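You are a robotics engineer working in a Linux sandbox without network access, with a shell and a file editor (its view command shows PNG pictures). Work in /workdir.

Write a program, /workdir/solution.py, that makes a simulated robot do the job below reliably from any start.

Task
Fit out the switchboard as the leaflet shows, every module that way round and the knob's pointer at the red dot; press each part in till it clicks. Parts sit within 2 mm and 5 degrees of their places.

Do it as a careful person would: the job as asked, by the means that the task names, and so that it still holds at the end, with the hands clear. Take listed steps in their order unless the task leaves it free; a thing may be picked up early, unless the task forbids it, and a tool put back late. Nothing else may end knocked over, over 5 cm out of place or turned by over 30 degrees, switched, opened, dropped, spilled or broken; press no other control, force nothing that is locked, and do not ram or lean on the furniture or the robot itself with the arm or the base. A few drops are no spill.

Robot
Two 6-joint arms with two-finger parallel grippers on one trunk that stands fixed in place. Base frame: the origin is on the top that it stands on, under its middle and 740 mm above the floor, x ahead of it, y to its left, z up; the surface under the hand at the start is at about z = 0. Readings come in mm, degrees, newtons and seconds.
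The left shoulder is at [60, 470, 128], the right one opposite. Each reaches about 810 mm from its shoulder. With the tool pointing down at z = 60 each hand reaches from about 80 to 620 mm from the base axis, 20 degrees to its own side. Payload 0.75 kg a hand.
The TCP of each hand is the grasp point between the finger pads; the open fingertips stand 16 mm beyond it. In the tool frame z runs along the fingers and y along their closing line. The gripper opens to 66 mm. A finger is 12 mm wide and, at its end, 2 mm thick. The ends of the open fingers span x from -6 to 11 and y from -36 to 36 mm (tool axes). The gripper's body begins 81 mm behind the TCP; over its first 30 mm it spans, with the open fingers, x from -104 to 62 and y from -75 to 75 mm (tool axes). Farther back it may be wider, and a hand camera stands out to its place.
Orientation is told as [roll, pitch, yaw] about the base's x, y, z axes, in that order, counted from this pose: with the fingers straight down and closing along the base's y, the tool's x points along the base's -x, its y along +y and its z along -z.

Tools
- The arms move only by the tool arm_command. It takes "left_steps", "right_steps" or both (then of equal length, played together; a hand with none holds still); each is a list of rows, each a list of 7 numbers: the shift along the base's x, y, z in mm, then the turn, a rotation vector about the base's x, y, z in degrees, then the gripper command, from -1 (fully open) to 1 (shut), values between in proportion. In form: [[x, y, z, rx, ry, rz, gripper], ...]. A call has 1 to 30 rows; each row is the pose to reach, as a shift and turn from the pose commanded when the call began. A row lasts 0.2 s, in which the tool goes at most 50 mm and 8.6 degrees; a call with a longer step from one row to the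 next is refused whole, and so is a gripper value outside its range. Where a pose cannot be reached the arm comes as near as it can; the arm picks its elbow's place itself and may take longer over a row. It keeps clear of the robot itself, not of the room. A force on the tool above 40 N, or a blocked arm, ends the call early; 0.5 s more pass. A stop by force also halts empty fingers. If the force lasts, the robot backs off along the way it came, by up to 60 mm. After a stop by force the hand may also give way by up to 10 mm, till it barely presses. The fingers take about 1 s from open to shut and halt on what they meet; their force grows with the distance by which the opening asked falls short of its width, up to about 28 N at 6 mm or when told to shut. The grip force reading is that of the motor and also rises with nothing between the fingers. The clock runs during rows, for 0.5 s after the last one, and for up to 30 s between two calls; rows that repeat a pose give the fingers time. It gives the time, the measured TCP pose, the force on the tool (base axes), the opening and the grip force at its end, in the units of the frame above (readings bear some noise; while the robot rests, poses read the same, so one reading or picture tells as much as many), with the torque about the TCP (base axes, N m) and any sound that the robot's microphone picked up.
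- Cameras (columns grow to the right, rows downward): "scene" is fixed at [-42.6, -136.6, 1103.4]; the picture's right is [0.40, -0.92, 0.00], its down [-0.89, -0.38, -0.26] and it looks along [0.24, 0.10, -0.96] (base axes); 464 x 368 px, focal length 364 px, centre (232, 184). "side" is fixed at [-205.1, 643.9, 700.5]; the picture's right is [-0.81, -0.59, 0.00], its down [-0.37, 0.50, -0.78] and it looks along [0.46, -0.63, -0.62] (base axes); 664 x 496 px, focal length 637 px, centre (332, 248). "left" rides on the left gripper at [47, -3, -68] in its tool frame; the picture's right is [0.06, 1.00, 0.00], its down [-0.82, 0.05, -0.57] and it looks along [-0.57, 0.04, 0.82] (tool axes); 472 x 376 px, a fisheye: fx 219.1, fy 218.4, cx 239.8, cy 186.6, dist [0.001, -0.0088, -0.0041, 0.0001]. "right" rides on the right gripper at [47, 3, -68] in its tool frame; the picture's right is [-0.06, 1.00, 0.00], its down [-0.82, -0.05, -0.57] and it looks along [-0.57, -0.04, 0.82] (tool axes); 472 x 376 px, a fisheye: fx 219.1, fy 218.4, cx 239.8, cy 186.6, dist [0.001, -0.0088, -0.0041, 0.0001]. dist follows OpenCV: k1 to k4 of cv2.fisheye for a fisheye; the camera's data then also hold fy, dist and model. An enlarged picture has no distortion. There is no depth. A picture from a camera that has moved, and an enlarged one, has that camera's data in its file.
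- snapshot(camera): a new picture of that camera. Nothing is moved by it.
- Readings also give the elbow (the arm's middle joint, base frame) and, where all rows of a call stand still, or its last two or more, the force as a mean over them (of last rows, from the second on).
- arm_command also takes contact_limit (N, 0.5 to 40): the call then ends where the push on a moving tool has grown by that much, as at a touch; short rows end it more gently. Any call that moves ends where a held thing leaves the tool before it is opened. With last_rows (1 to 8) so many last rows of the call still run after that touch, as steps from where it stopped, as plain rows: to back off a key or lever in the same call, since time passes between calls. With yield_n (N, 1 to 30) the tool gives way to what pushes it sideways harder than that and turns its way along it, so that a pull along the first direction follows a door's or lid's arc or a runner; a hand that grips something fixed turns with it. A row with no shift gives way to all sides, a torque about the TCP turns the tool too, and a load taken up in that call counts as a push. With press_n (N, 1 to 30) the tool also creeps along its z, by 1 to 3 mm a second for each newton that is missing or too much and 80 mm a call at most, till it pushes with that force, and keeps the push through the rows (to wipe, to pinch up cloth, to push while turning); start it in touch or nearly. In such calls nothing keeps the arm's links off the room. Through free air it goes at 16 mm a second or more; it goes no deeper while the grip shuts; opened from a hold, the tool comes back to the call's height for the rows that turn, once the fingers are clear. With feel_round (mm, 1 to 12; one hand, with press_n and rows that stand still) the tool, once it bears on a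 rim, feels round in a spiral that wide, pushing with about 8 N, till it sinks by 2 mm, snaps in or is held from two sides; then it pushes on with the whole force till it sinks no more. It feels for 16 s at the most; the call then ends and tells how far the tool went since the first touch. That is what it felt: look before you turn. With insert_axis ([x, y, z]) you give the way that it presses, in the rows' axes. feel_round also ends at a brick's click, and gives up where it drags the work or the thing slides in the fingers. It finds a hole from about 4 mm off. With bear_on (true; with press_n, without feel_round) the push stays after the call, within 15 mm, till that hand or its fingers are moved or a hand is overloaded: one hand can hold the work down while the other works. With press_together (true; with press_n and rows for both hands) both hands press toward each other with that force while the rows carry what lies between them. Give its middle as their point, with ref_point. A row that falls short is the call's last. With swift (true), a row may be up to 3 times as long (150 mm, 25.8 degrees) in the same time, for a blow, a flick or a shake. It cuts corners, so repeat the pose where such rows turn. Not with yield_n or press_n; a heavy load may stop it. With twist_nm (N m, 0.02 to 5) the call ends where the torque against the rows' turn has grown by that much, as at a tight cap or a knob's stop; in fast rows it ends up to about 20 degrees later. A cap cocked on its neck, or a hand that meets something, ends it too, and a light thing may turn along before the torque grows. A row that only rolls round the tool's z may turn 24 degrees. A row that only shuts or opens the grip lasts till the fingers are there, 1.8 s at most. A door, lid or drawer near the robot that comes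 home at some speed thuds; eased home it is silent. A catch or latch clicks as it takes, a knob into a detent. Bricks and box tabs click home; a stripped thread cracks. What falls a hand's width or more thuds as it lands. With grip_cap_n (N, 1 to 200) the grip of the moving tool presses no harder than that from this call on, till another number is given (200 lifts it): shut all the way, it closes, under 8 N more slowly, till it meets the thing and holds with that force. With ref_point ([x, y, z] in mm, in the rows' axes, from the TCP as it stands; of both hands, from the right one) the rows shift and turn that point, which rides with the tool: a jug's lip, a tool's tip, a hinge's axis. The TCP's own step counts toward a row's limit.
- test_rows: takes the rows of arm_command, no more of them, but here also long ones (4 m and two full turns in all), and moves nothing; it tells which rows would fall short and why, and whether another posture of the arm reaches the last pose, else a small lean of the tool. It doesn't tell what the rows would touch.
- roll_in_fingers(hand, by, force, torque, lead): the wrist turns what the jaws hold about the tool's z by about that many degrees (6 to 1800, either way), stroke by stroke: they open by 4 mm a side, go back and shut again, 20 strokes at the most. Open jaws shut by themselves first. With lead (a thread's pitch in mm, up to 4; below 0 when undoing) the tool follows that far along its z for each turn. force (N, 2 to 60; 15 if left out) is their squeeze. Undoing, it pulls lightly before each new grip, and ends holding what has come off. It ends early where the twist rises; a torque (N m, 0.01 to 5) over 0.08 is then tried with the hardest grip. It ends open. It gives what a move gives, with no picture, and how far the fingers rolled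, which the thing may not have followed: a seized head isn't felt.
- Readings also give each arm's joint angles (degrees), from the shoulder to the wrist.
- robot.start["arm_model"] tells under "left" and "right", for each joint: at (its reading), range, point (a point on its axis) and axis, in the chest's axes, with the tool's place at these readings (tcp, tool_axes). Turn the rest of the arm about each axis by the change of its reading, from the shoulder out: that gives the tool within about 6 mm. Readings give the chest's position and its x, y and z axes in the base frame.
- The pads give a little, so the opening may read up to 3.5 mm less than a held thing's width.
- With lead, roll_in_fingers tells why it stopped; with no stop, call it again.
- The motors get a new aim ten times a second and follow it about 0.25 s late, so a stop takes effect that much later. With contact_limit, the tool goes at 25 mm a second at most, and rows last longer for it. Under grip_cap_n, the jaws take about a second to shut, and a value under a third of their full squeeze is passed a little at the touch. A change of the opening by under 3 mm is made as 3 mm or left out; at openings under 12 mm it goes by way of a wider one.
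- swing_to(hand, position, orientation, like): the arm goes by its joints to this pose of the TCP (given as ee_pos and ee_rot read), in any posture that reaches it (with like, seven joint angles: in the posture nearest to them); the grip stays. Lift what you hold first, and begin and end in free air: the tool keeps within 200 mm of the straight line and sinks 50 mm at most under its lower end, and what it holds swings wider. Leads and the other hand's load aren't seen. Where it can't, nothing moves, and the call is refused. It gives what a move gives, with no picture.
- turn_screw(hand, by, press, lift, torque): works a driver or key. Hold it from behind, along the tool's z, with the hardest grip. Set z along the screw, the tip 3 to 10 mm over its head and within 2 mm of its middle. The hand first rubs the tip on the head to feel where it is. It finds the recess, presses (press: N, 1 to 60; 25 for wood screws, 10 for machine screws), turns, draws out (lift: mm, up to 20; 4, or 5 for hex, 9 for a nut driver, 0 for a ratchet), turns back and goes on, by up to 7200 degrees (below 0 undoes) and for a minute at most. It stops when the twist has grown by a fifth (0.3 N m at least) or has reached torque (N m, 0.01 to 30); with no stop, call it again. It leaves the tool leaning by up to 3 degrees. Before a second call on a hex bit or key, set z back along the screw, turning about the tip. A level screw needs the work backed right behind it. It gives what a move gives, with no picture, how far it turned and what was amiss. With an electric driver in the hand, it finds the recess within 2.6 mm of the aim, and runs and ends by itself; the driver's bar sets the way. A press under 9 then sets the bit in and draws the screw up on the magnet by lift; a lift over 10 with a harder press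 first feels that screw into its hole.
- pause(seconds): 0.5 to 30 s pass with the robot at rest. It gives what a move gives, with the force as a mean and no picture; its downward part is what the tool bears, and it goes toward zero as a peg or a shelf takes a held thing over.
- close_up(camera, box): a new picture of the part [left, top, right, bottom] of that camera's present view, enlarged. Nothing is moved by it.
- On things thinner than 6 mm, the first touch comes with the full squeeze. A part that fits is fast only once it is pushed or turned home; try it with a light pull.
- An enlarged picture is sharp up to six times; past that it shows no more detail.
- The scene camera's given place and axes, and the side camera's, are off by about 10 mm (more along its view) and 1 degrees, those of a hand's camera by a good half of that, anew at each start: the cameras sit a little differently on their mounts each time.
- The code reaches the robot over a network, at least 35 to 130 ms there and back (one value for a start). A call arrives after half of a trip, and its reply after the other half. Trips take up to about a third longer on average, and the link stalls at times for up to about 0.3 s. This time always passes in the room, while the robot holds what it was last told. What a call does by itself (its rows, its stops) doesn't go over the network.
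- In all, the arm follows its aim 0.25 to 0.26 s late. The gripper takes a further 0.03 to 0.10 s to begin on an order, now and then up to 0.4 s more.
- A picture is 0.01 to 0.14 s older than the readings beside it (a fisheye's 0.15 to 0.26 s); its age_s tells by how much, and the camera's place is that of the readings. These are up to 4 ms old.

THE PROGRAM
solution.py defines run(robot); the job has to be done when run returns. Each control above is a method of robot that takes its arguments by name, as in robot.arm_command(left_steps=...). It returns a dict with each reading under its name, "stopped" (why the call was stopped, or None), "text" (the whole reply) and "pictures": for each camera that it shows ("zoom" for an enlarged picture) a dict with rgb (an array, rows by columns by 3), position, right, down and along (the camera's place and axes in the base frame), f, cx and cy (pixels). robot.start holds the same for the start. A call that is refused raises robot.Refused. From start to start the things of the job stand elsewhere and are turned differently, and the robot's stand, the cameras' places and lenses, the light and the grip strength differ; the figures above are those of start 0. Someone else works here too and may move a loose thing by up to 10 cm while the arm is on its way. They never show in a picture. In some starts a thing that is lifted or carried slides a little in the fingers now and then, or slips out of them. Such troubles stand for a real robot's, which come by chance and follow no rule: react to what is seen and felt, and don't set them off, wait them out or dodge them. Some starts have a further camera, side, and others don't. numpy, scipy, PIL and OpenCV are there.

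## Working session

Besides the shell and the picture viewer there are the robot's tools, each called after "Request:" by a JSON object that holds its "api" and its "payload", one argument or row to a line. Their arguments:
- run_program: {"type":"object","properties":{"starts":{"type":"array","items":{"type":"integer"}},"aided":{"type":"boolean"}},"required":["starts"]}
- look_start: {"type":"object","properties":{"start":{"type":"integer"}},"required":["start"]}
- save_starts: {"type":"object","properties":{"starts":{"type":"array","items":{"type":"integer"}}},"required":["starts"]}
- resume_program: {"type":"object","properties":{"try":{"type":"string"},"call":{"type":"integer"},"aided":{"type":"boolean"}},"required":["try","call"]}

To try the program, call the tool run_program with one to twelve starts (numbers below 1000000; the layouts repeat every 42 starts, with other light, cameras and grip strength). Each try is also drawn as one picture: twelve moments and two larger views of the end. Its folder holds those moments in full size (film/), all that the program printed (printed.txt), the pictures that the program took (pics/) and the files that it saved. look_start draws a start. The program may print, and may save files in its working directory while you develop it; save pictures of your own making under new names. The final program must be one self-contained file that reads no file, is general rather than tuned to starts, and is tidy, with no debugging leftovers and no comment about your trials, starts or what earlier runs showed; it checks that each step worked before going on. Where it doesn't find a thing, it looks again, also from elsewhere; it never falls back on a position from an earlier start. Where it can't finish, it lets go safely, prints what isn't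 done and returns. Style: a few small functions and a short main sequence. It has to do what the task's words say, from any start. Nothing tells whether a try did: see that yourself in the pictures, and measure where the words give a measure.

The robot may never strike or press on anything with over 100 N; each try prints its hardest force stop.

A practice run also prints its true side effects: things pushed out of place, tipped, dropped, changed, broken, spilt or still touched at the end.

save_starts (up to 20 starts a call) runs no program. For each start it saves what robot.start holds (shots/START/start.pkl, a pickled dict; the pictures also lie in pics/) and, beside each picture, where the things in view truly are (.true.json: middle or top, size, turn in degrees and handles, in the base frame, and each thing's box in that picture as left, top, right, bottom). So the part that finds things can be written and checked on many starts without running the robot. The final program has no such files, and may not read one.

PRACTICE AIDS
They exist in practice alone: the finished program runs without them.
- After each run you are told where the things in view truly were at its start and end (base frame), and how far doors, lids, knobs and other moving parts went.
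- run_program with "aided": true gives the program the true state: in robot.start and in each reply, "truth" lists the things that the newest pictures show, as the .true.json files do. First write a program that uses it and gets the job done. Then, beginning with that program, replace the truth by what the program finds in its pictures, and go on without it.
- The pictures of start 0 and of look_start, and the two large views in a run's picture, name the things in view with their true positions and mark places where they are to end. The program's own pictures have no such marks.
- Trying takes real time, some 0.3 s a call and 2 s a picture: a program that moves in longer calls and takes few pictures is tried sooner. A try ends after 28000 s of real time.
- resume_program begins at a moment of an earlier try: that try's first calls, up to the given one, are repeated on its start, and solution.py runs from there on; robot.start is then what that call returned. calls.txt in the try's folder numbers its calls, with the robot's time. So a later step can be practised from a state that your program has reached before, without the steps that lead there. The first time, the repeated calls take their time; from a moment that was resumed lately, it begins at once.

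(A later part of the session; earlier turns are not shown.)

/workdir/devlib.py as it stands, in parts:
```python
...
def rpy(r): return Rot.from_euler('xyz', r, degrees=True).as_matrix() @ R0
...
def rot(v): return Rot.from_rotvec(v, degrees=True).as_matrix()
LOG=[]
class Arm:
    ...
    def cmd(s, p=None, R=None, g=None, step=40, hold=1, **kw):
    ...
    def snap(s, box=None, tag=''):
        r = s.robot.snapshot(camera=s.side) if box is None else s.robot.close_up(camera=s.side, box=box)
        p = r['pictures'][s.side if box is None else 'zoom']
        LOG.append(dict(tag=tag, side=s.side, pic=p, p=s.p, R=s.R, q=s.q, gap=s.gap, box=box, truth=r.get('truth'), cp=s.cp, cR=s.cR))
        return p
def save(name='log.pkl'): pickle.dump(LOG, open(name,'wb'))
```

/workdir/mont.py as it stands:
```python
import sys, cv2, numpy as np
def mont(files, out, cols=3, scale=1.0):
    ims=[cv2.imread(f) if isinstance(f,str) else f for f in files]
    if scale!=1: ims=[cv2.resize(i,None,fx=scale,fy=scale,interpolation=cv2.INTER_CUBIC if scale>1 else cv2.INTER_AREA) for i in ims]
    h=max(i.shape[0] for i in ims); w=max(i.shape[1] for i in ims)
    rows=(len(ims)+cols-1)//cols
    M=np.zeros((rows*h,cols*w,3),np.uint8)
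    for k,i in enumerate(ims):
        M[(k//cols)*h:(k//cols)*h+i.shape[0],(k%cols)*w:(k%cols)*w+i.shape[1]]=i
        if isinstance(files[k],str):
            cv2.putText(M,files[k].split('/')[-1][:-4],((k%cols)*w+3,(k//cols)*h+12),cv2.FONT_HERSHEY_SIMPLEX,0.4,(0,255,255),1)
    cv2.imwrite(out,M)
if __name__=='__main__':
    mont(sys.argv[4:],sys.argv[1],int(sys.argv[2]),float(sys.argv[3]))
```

View /workdir/v/a.png

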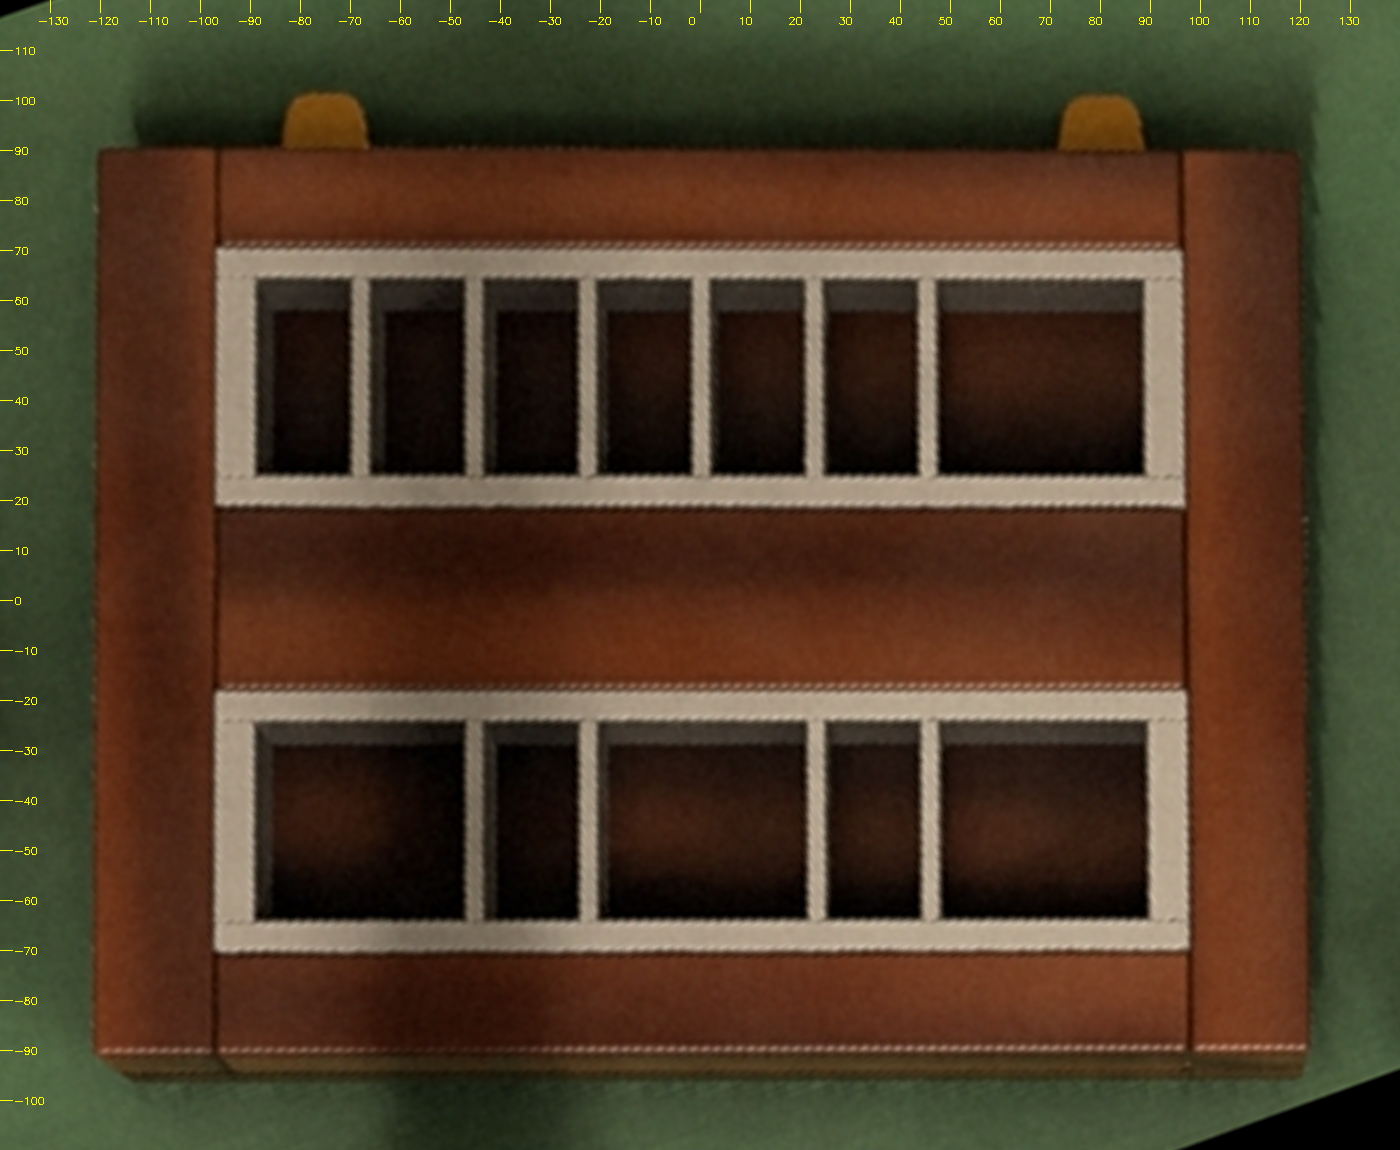

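```bash
cd /workdir; cat >> devlib.py <<'EOF'
def Rx(a): return rot([a,0,0])
def Ry(a): return rot([0,a,0])
def Rz(a): return rot([0,0,a])
HT = np.array([[0,0,1.],[0,1,0],[-1,0,0]])   # tool axes in hand axes
SG = {'left': np.array([-1,1,1,-1,1,-1]), 'right': np.ones(6)}
SH = {'left': np.array([60,470,128.]), 'right': np.array([60,-470,128.])}
def q6(q): return np.array(q)[[0,1,3,4,5,6]]
def fk(side,q):
    q=q*SG[side]
    U=Rz(q[0])@Ry(q[1]); F=U@Ry(q[2]-90); H=F@Rx(q[3])@Ry(q[4])@Rx(q[5])
    return SH[side]+U@[59.55,0,300]+F[:,0]*300+H[:,0]*199.7, H@HT
def ik(side,p,R):
    w=p-R[:,2]*199.7-SH[side]; r=np.hypot(w[0],w[1]); d=np.linalg.norm(w); a=np.hypot(59.55,300)
    if d>a+299: return None
    q0=np.degrees(np.arctan2(w[1],w[0]))
    up=np.arctan2(r,w[2])-np.arccos((a*a+d*d-300**2)/(2*a*d))
    e=np.array([np.sin(up),np.cos(up)])*a
    q1=np.degrees(up-np.arctan2(59.55,300)); fp=np.degrees(np.arctan2(e[1]-w[2],r-e[0]))
    M=(Rz(q0)@Ry(fp)).T@R@HT.T
    w3=Rot.from_matrix(M).as_euler('XYX',degrees=True)
    return np.array([q0,q1,fp-q1+90,*w3])*SG[side]
def feas(side,p,R):
    q=ik(side,np.array(p,float),R)
    return q is not None and -100<q[1]<66 and 6<q[2]<172 and abs(q[3])<120 and 15<q[4]<122 and abs(q[5])<168
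EOF
cat > exp2.py <<'EOF'
def goj(A,p,R):
    q0=ik(A.side,A.cp,A.cR); q1=ik(A.side,np.array(p,float),R)
    n=int(np.ceil(np.abs(q1-q0).max()/90))
    for k in range(1,n+1):
        A.cmd(*fk(A.side,q0+(q1-q0)*k/n),hold=int(k==n))
def run(robot):
    rng=np.random.default_rng(1)
    T=robot.start['truth']
    box=[t for t in T if t['name']=='switch box'][0]
    arms={s:Arm(robot,s) for s in ('left','right')}
    for s,A in arms.items():
        sg=1 if s=='left' else -1
        goj(A,[330,470*sg,230],rpy([0,0,0]))
    r=robot.snapshot(camera='scene'); T=r['truth']; LOG.append(dict(tag='scene',pic=r['pictures']['scene'],truth=T))
    for x in (0,150,300):
        for y in (0,120,240):
            r=robot.close_up(camera='scene',box=[x,y,x+164,y+128]); LOG.append(dict(tag='scene',pic=r['pictures']['zoom'],truth=T))
    for s,A in arms.items():
        sg=1 if s=='left' else -1
        n=0
        for k in range(400):
            p=np.array(box['centre'])+[rng.uniform(-90,30),rng.uniform(-90,90),rng.uniform(60,130)]
            tl=25 if n>=14 else 0
            R=rpy([rng.uniform(-tl,tl),rng.uniform(-tl,tl),rng.uniform(-180,180)])
            if not feas(s,p,R) or np.hypot(*p[:2])<170: continue
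            goj(A,[*p[:2],170],R); goj(A,p,R); 
            A.snap(tag='box'); LOG[-1]['f']=A.f; n+=1
            if n%4==0: A.snap([120,70,360,280],tag='boxz')
            if n==20: break
        goj(A,[*A.cp[:2],190],A.cR)
        for t in T:
            c=np.array(t['centre'])
            if t['name']=='switch box' or c[1]*sg<0 or np.hypot(*c[:2])<150: continue
            for k in range(50):
                R=rpy([0,0,rng.uniform(-180,180)]); p=np.array([c[0],c[1],70])
                if feas(s,p,R) and abs(ik(s,p,R)[5])<100: break
            else: continue
            goj(A,[*p[:2],130],R); goj(A,p,R)
            A.snap(tag='part'); LOG[-1]['thing']=t
            A.snap([150,70,330,220],tag='partz'); LOG[-1]['thing']=t
            goj(A,[*p[:2],130],R)
        goj(A,[330,470*sg,230],rpy([0,0,0]))
        for g in (1,0.3,-0.36,-1):
            A.cmd(g=g,hold=5); A.snap(tag='fing'); A.snap([150,110,330,240],tag='fingz')
    save()
EOF
cat devlib.py exp2.py > solution.py
```

```text
(no output)
```

Request:
{"api": "run_program", "payload": {
  "starts": [8,21,24],
  "aided": true
}}

```text
start 8: the program crashed; ended at 27 s after 29 calls; force stops 0; side effects: none; picture: runs/007_start8/film.png
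truly, at the start (base frame, mm): switch box middle [231.0, 0.0, 20.0], turned -90.0 degrees; light switch module middle [156.0, -164.0, 10.0], turned -176.0 degrees; light switch module middle [230.0, 170.0, 10.0], turned -119.0 degrees; light switch module middle [92.0, 242.0, 10.0], turned -133.0 degrees; bell push module middle [237.0, -297.0, 15.0], turned -87.0 degrees; light switch module middle [82.0, 162.0, 10.0], turned 174.0 degrees; light switch module middle [140.0, -259.0, 10.0], turned 160.0 degrees; fan regulator module middle [261.0, 323.0, 20.0], turned 177.0 degrees; fuse module middle [70.0, -126.0, 15.0], turned -5.0 degrees; power switch module middle [153.0, 317.0, 10.0], turned 140.0 degrees; socket module middle [262.0, -228.0, 15.0], turned 103.0 degrees; power switch module middle [-54.0, -207.0, 10.0], turned 45.0 degrees; socket module middle [88.0, 51.0, 15.0], turned -162.0 degrees; regulator knob middle [159.0, -348.0, 9.0], turned -135.0 degrees; cover frame middle [387.0, 259.0, 8.0], turned -101.0 degrees; cover frame middle [352.0, -298.0, 12.0], turned -88.0 degrees
truly, at the end (base frame, mm): switch box middle [231.0, 0.0, 20.0], turned -90.0 degrees; light switch module middle [156.0, -164.0, 10.0], turned -176.0 degrees; light switch module middle [230.0, 170.0, 10.0], turned -119.0 degrees; light switch module middle [92.0, 242.0, 10.0], turned -133.0 degrees; bell push module middle [237.0, -297.0, 15.0], turned -87.0 degrees; light switch module middle [82.0, 162.0, 10.0], turned 174.0 degrees; light switch module middle [140.0, -259.0, 10.0], turned 160.0 degrees; fan regulator module middle [261.0, 323.0, 20.0], turned 177.0 degrees; fuse module middle [70.0, -126.0, 15.0], turned -5.0 degrees; power switch module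 middle [153.0, 317.0, 10.0], turned 140.0 degrees; socket module middle [262.0, -228.0, 15.0], turned 103.0 degrees; power switch module middle [-54.0, -207.0, 10.0], turned 45.0 degrees; socket module middle [88.0, 51.0, 15.0], turned -162.0 degrees; regulator knob middle [159.0, -348.0, 9.0], turned -135.0 degrees; cover frame middle [387.0, 259.0, 8.0], turned -101.0 degrees; cover frame middle [352.0, -298.0, 12.0], turned -88.0 degrees
Traceback (most recent call last):
  File "solution.py", line 89, in run
    goj(A,[*p[:2],170],R); goj(A,p,R);
    ~~~^^^^^^^^^^^^^^^^^^
  File "solution.py", line 66, in goj
    n=int(np.ceil(np.abs(q1-q0).max()/90))
                         ~~^~~
TypeError: unsupported operand type(s) for -: 'NoneType' and 'float'

start 21: the program crashed; ended at 26 s after 29 calls; force stops 0; side effects: none; picture: runs/007_start21/film.png
truly, at the start (base frame, mm): switch box middle [308.0, 26.0, 20.0], turned -3.0 degrees; light switch module middle [165.0, -200.0, 10.0], turned -57.0 degrees; light switch module middle [309.0, 232.0, 15.0], turned -105.0 degrees; light switch module middle [165.0, 306.0, 10.0], turned -164.0 degrees; bell push module middle [303.0, -229.0, 10.0], turned 3.0 degrees; light switch module middle [105.0, 27.0, 10.0], turned 177.0 degrees; light switch module middle [248.0, -326.0, 10.0], turned 167.0 degrees; fan regulator module middle [262.0, 320.0, 20.0], turned 44.0 degrees; fuse module middle [60.0, -164.0, 15.0], turned 112.0 degrees; power switch module middle [118.0, 227.0, 10.0], turned 157.0 degrees; socket module middle [291.0, -132.0, 15.0], turned 124.0 degrees; power switch module middle [-1.0, -289.0, 10.0], turned 112.0 degrees; socket module middle [231.0, 173.0, 15.0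], turned -82.0 degrees; regulator knob middle [284.0, -427.0, 9.0], turned -174.0 degrees; cover frame middle [405.0, 279.0, 12.0], turned -103.0 degrees; cover frame middle [408.0, -301.0, 12.0], turned -72.0 degrees
truly, at the end (base frame, mm): switch box middle [308.0, 26.0, 20.0], turned -3.0 degrees; light switch module middle [165.0, -200.0, 10.0], turned -57.0 degrees; light switch module middle [309.0, 232.0, 15.0], turned -105.0 degrees; light switch module middle [165.0, 306.0, 10.0], turned -164.0 degrees; bell push module middle [303.0, -229.0, 10.0], turned 3.0 degrees; light switch module middle [105.0, 27.0, 10.0], turned 177.0 degrees; light switch module middle [248.0, -326.0, 10.0], turned 167.0 degrees; fan regulator module middle [262.0, 320.0, 20.0], turned 44.0 degrees; fuse module middle [60.0, -164.0, 15.0], turned 112.0 degrees; power switch module middle [118.0, 227.0, 10.0], turned 157.0 degrees; socket module middle [291.0, -132.0, 15.0], turned 124.0 degrees; power switch module middle [-1.0, -289.0, 10.0], turned 112.0 degrees; socket module middle [231.0, 173.0, 15.0], turned -82.0 degrees; regulator knob middle [284.0, -427.0, 9.0], turned -174.0 degrees; cover frame middle [405.0, 279.0, 12.0], turned -103.0 degrees; cover frame middle [408.0, -301.0, 12.0], turned -72.0 degrees
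Traceback (most recent call last):
  File "solution.py", line 89, in run
    goj(A,[*p[:2],170],R); goj(A,p,R);
    ~~~^^^^^^^^^^^^^^^^^^
  File "solution.py", line 66, in goj
    n=int(np.ceil(np.abs(q1-q0).max()/90))
                         ~~^~~
TypeError: unsupported operand type(s) for -: 'NoneType' and 'float'

start 24: the program crashed; ended at 27 s after 29 calls; force stops 0; side effects: none; picture: runs/007_start24/film.png
truly, at the start (base frame, mm): switch box middle [285.0, 8.0, 20.0], turned -89.0 degrees; light switch module middle [130.0, -179.0, 15.0], turned -66.0 degrees; light switch module middle [320.0, 176.0, 10.0], turned 30.0 degrees; light switch module middle [116.0, 288.0, 10.0], turned -48.0 degrees; bell push module middle [252.0, -303.0, 10.0], turned -154.0 degrees; light switch module middle [53.0, 167.0, 10.0], turned -100.0 degrees; light switch module middle [161.0, -273.0, 10.0], turned -114.0 degrees; fan regulator module middle [214.0, 217.0, 20.0], turned 140.0 degrees; fuse module middle [35.0, -110.0, 15.0], turned 45.0 degrees; power switch module middle [275.0, 288.0, 15.0], turned -96.0 degrees; socket module middle [292.0, -188.0, 15.0], turned 140.0 degrees; power switch module middle [66.0, -252.0, 10.0], turned 124.0 degrees; socket module middle [124.0, 179.0, 15.0], turned -97.0 degrees; regulator knob middle [176.0, -380.0, 9.0], turned 157.0 degrees; cover frame middle [414.0, 278.0, 9.0], turned -83.0 degrees; cover frame middle [379.0, -271.0, 12.0], turned -92.0 degrees
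truly, at the end (base frame, mm): switch box middle [285.0, 8.0, 20.0], turned -89.0 degrees; light switch module middle [130.0, -179.0, 15.0], turned -66.0 degrees; light switch module middle [320.0, 176.0, 10.0], turned 30.0 degrees; light switch module middle [116.0, 288.0, 10.0], turned -48.0 degrees; bell push module middle [252.0, -303.0, 10.0], turned -154.0 degrees; light switch module middle [53.0, 167.0, 10.0], turned -100.0 degrees; light switch module middle [161.0, -273.0, 10.0], turned -114.0 degrees; fan regulator module middle [214.0, 217.0, 20.0], turned 140.0 degrees; fuse module middle [35.0, -110.0, 15.0], turned 45.0 degrees; power switch module middle [275.0, 288.0, 15.0], turned -96.0 degrees; socket module middle [292.0, -188.0, 15.0], turned 140.0 degrees; power switch module middle [66.0, -252.0, 10.0], turned 124.0 degrees; socket module middle [124.0, 179.0, 15.0], turned -97.0 degrees; regulator knob middle [176.0, -380.0, 9.0], turned 157.0 degrees; cover frame middle [414.0, 278.0, 9.0], turned -83.0 degrees; cover frame middle [379.0, -271.0, 12.0], turned -92.0 degrees
Traceback (most recent call last):
  File "solution.py", line 89, in run
    goj(A,[*p[:2],170],R); goj(A,p,R);
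    ~~~^^^^^^^^^^^^^^^^^^
  File "solution.py", line 66, in goj
    n=int(np.ceil(np.abs(q1-q0).max()/90))
                         ~~^~~
TypeError: unsupported operand type(s) for -: 'NoneType' and 'float'
```

```bash
ls /workdir/runs
```

```text
002_start1
005_start0
006_start0
007_start21
007_start24
007_start8
```

```bash
cd /workdir; sed -i 's/if not feas(s,p,R) or np.hypot/if not feas(s,p,R) or not feas(s,[*p[:2],170],R) or np.hypot/; s/goj(A,\[\*A.cp\[:2\],190\],A.cR)/goj(A,[*A.cp[:2],170],A.cR)/; s/if feas(s,p,R) and abs/if feas(s,p,R) and feas(s,[*p[:2],130],R) and abs/' exp2.py; cat devlib.py exp2.py > solution.py
```

```text
(no output)
```

Request:
{"api": "run_program", "payload": {
  "starts": [8,21,24],
  "aided": true
}}

```text
start 8: the program ran to its end; ended at 308 s after 258 calls; force stops 0; side effects: none; picture: runs/008_start8/film.png
truly, at the start (base frame, mm): switch box middle [231.0, 0.0, 20.0], turned -90.0 degrees; light switch module middle [156.0, -164.0, 10.0], turned -176.0 degrees; light switch module middle [230.0, 170.0, 10.0], turned -119.0 degrees; light switch module middle [92.0, 242.0, 10.0], turned -133.0 degrees; bell push module middle [237.0, -297.0, 15.0], turned -87.0 degrees; light switch module middle [82.0, 162.0, 10.0], turned 174.0 degrees; light switch module middle [140.0, -259.0, 10.0], turned 160.0 degrees; fan regulator module middle [261.0, 323.0, 20.0], turned 177.0 degrees; fuse module middle [70.0, -126.0, 15.0], turned -5.0 degrees; power switch module middle [153.0, 317.0, 10.0], turned 140.0 degrees; socket module middle [262.0, -228.0, 15.0], turned 103.0 degrees; power switch module middle [-54.0, -207.0, 10.0], turned 45.0 degrees; socket module middle [88.0, 51.0, 15.0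], turned -162.0 degrees; regulator knob middle [159.0, -348.0, 9.0], turned -135.0 degrees; cover frame middle [387.0, 259.0, 8.0], turned -101.0 degrees; cover frame middle [352.0, -298.0, 12.0], turned -88.0 degrees
truly, at the end (base frame, mm): switch box middle [231.0, 0.0, 20.0], turned -90.0 degrees; light switch module middle [156.0, -164.0, 10.0], turned -176.0 degrees; light switch module middle [230.0, 170.0, 10.0], turned -119.0 degrees; light switch module middle [92.0, 242.0, 10.0], turned -133.0 degrees; bell push module middle [237.0, -297.0, 15.0], turned -87.0 degrees; light switch module middle [82.0, 162.0, 10.0], turned 174.0 degrees; light switch module middle [140.0, -259.0, 10.0], turned 160.0 degrees; fan regulator module middle [261.0, 323.0, 20.0], turned 177.0 degrees; fuse module middle [70.0, -126.0, 15.0], turned -5.0 degrees; power switch module middle [153.0, 317.0, 10.0], turned 140.0 degrees; socket module middle [195.0, -222.0, 15.0], turned 105.0 degrees; power switch module middle [-54.0, -207.0, 10.0], turned 45.0 degrees; socket module middle [88.0, 51.0, 15.0], turned -162.0 degrees; regulator knob middle [159.0, -348.0, 9.0], turned -135.0 degrees; cover frame middle [387.0, 259.0, 8.0], turned -101.0 degrees; cover frame middle [352.0, -298.0, 12.0], turned -88.0 degrees

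start 21: the program ran to its end; ended at 336 s after 274 calls; force stops 0; side effects: none; picture: runs/008_start21/film.png
truly, at the start (base frame, mm): switch box middle [308.0, 26.0, 20.0], turned -3.0 degrees; light switch module middle [165.0, -200.0, 10.0], turned -57.0 degrees; light switch module middle [309.0, 232.0, 15.0], turned -105.0 degrees; light switch module middle [165.0, 306.0, 10.0], turned -164.0 degrees; bell push module middle [303.0, -229.0, 10.0], turned 3.0 degrees; light switch module middle [105.0, 27.0, 10.0], turned 177.0 degrees; light switch module middle [248.0, -326.0, 10.0], turned 167.0 degrees; fan regulator module middle [262.0, 320.0, 20.0], turned 44.0 degrees; fuse module middle [60.0, -164.0, 15.0], turned 112.0 degrees; power switch module middle [118.0, 227.0, 10.0], turned 157.0 degrees; socket module middle [291.0, -132.0, 15.0], turned 124.0 degrees; power switch module middle [-1.0, -289.0, 10.0], turned 112.0 degrees; socket module middle [231.0, 173.0, 15.0], turned -82.0 degrees; regulator knob middle [284.0, -427.0, 9.0], turned -174.0 degrees; cover frame middle [405.0, 279.0, 12.0], turned -103.0 degrees; cover frame middle [408.0, -301.0, 12.0], turned -72.0 degrees
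truly, at the end (base frame, mm): switch box middle [308.0, 26.0, 20.0], turned -3.0 degrees; light switch module middle [165.0, -200.0, 10.0], turned -57.0 degrees; light switch module middle [309.0, 232.0, 15.0], turned -105.0 degrees; light switch module middle [165.0, 306.0, 10.0], turned -164.0 degrees; bell push module middle [303.0, -229.0, 10.0], turned 3.0 degrees; light switch module middle [105.0, 27.0, 10.0], turned 177.0 degrees; light switch module middle [248.0, -326.0, 10.0], turned 167.0 degrees; fan regulator module middle [262.0, 320.0, 20.0], turned 44.0 degrees; fuse module middle [60.0, -164.0, 15.0], turned 112.0 degrees; power switch module middle [118.0, 227.0, 10.0], turned 157.0 degrees; socket module middle [291.0, -132.0, 15.0], turned 124.0 degrees; power switch module middle [-1.0, -289.0, 10.0], turned 112.0 degrees; socket module middle [231.0, 173.0, 15.0], turned -82.0 degrees; regulator knob middle [284.0, -427.0, 9.0], turned -174.0 degrees; cover frame middle [405.0, 279.0, 12.0], turned -103.0 degrees; cover frame middle [408.0, -301.0, 12.0], turned -72.0 degrees

start 24: the program ran to its end; ended at 329 s after 273 calls; force stops 0; side effects: none; picture: runs/008_start24/film.png
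truly, at the start (base frame, mm): switch box middle [285.0, 8.0, 20.0], turned -89.0 degrees; light switch module middle [130.0, -179.0, 15.0], turned -66.0 degrees; light switch module middle [320.0, 176.0, 10.0], turned 30.0 degrees; light switch module middle [116.0, 288.0, 10.0], turned -48.0 degrees; bell push module middle [252.0, -303.0, 10.0], turned -154.0 degrees; light switch module middle [53.0, 167.0, 10.0], turned -100.0 degrees; light switch module middle [161.0, -273.0, 10.0], turned -114.0 degrees; fan regulator module middle [214.0, 217.0, 20.0], turned 140.0 degrees; fuse module middle [35.0, -110.0, 15.0], turned 45.0 degrees; power switch module middle [275.0, 288.0, 15.0], turned -96.0 degrees; socket module middle [292.0, -188.0, 15.0], turned 140.0 degrees; power switch module middle [66.0, -252.0, 10.0], turned 124.0 degrees; socket module middle [124.0, 179.0, 15.0], turned -97.0 degrees; regulator knob middle [176.0, -380.0, 9.0], turned 157.0 degrees; cover frame middle [414.0, 278.0, 9.0], turned -83.0 degrees; cover frame middle [379.0, -271.0, 12.0], turned -92.0 degrees
truly, at the end (base frame, mm): switch box middle [285.0, 8.0, 20.0], turned -89.0 degrees; light switch module middle [130.0, -179.0, 15.0], turned -66.0 degrees; light switch module middle [320.0, 176.0, 10.0], turned 30.0 degrees; light switch module middle [116.0, 288.0, 10.0], turned -48.0 degrees; bell push module middle [252.0, -303.0, 10.0], turned -154.0 degrees; light switch module middle [53.0, 167.0, 10.0], turned -100.0 degrees; light switch module middle [161.0, -273.0, 10.0], turned -114.0 degrees; fan regulator module middle [214.0, 217.0, 20.0], turned 140.0 degrees; fuse module middle [35.0, -110.0, 15.0], turned 45.0 degrees; power switch module middle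 [275.0, 288.0, 15.0], turned -96.0 degrees; socket module middle [195.0, -194.0, 15.0], turned 146.0 degrees; power switch module middle [66.0, -252.0, 10.0], turned 124.0 degrees; socket module middle [124.0, 179.0, 15.0], turned -97.0 degrees; regulator knob middle [176.0, -380.0, 9.0], turned 157.0 degrees; cover frame middle [414.0, 278.0, 9.0], turned -83.0 degrees; cover frame middle [379.0, -271.0, 12.0], turned -92.0 degrees
```

```bash
ls /workdir/runs
```

```text
002_start1
005_start0
006_start0
007_start21
007_start24
007_start8
008_start21
008_start24
008_start8
```

```bash
cd /workdir; python3 - <<'EOF'
import pickle, numpy as np, cv2
from mont import mont
ims=[]
for s in (8,21,24):
    L=pickle.load(open(f'runs/008_start{s}/log.pkl','rb'))
    for side in ('left','right'):
        g=[]
        for e in L:
            if e.get('side')==side and e['tag'] in('box','part','partz'):
                a=e['pic']['rgb'].reshape(-1,3).astype(float); m=(a[:,1]>1.15*a[:,0])&(a[:,1]>1.15*a[:,2])&(a[:,1]>30)
                g.append(np.median(a[m],0))
        print(s,side,np.array(g)[[0,3,6,9,-4,-3,-2,-1]].astype(int).tolist())
    if s==21: ims+=[e['pic']['rgb'][...,::-1].copy() for e in L if e['tag']=='partz']
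    if s==21: fz=[e['pic']['rgb'][...,::-1].copy() for e in L if e['tag'] in('fingz',)]
mont(ims[:15],'v/a.png',5,0.8)
mont([(255*(i/255.)**0.6).astype('u1') for i in fz[:4]],'v/b.png',4,1)
EOF
```

```text
8 left [[81, 109, 77], [95, 126, 93], [91, 122, 88], [85, 114, 81], [86, 118, 83], [75, 104, 73], [87, 116, 81], [73, 99, 69]]
8 right [[105, 132, 88], [106, 135, 89], [122, 150, 105], [110, 139, 94], [100, 128, 85], [89, 115, 75], [100, 128, 85], [95, 123, 81]]
21 left [[120, 155, 113], [134, 169, 129], [121, 154, 113], [130, 164, 123], [122, 157, 118], [117, 151, 113], [113, 144, 105], [97, 124, 89]]
21 right [[107, 137, 95], [108, 138, 98], [105, 135, 94], [120, 150, 108], [116, 147, 104], [125, 160, 114], [98, 127, 87], [103, 134, 92]]
24 left [[80, 103, 75], [93, 113, 88], [85, 108, 79], [74, 94, 69], [79, 102, 75], [70, 92, 67], [77, 96, 71], [71, 90, 65]]
24 right [[92, 122, 91], [109, 142, 111], [111, 145, 110], [118, 150, 120], [101, 136, 102], [92, 125, 92], [98, 132, 97], [97, 132, 97]]
```

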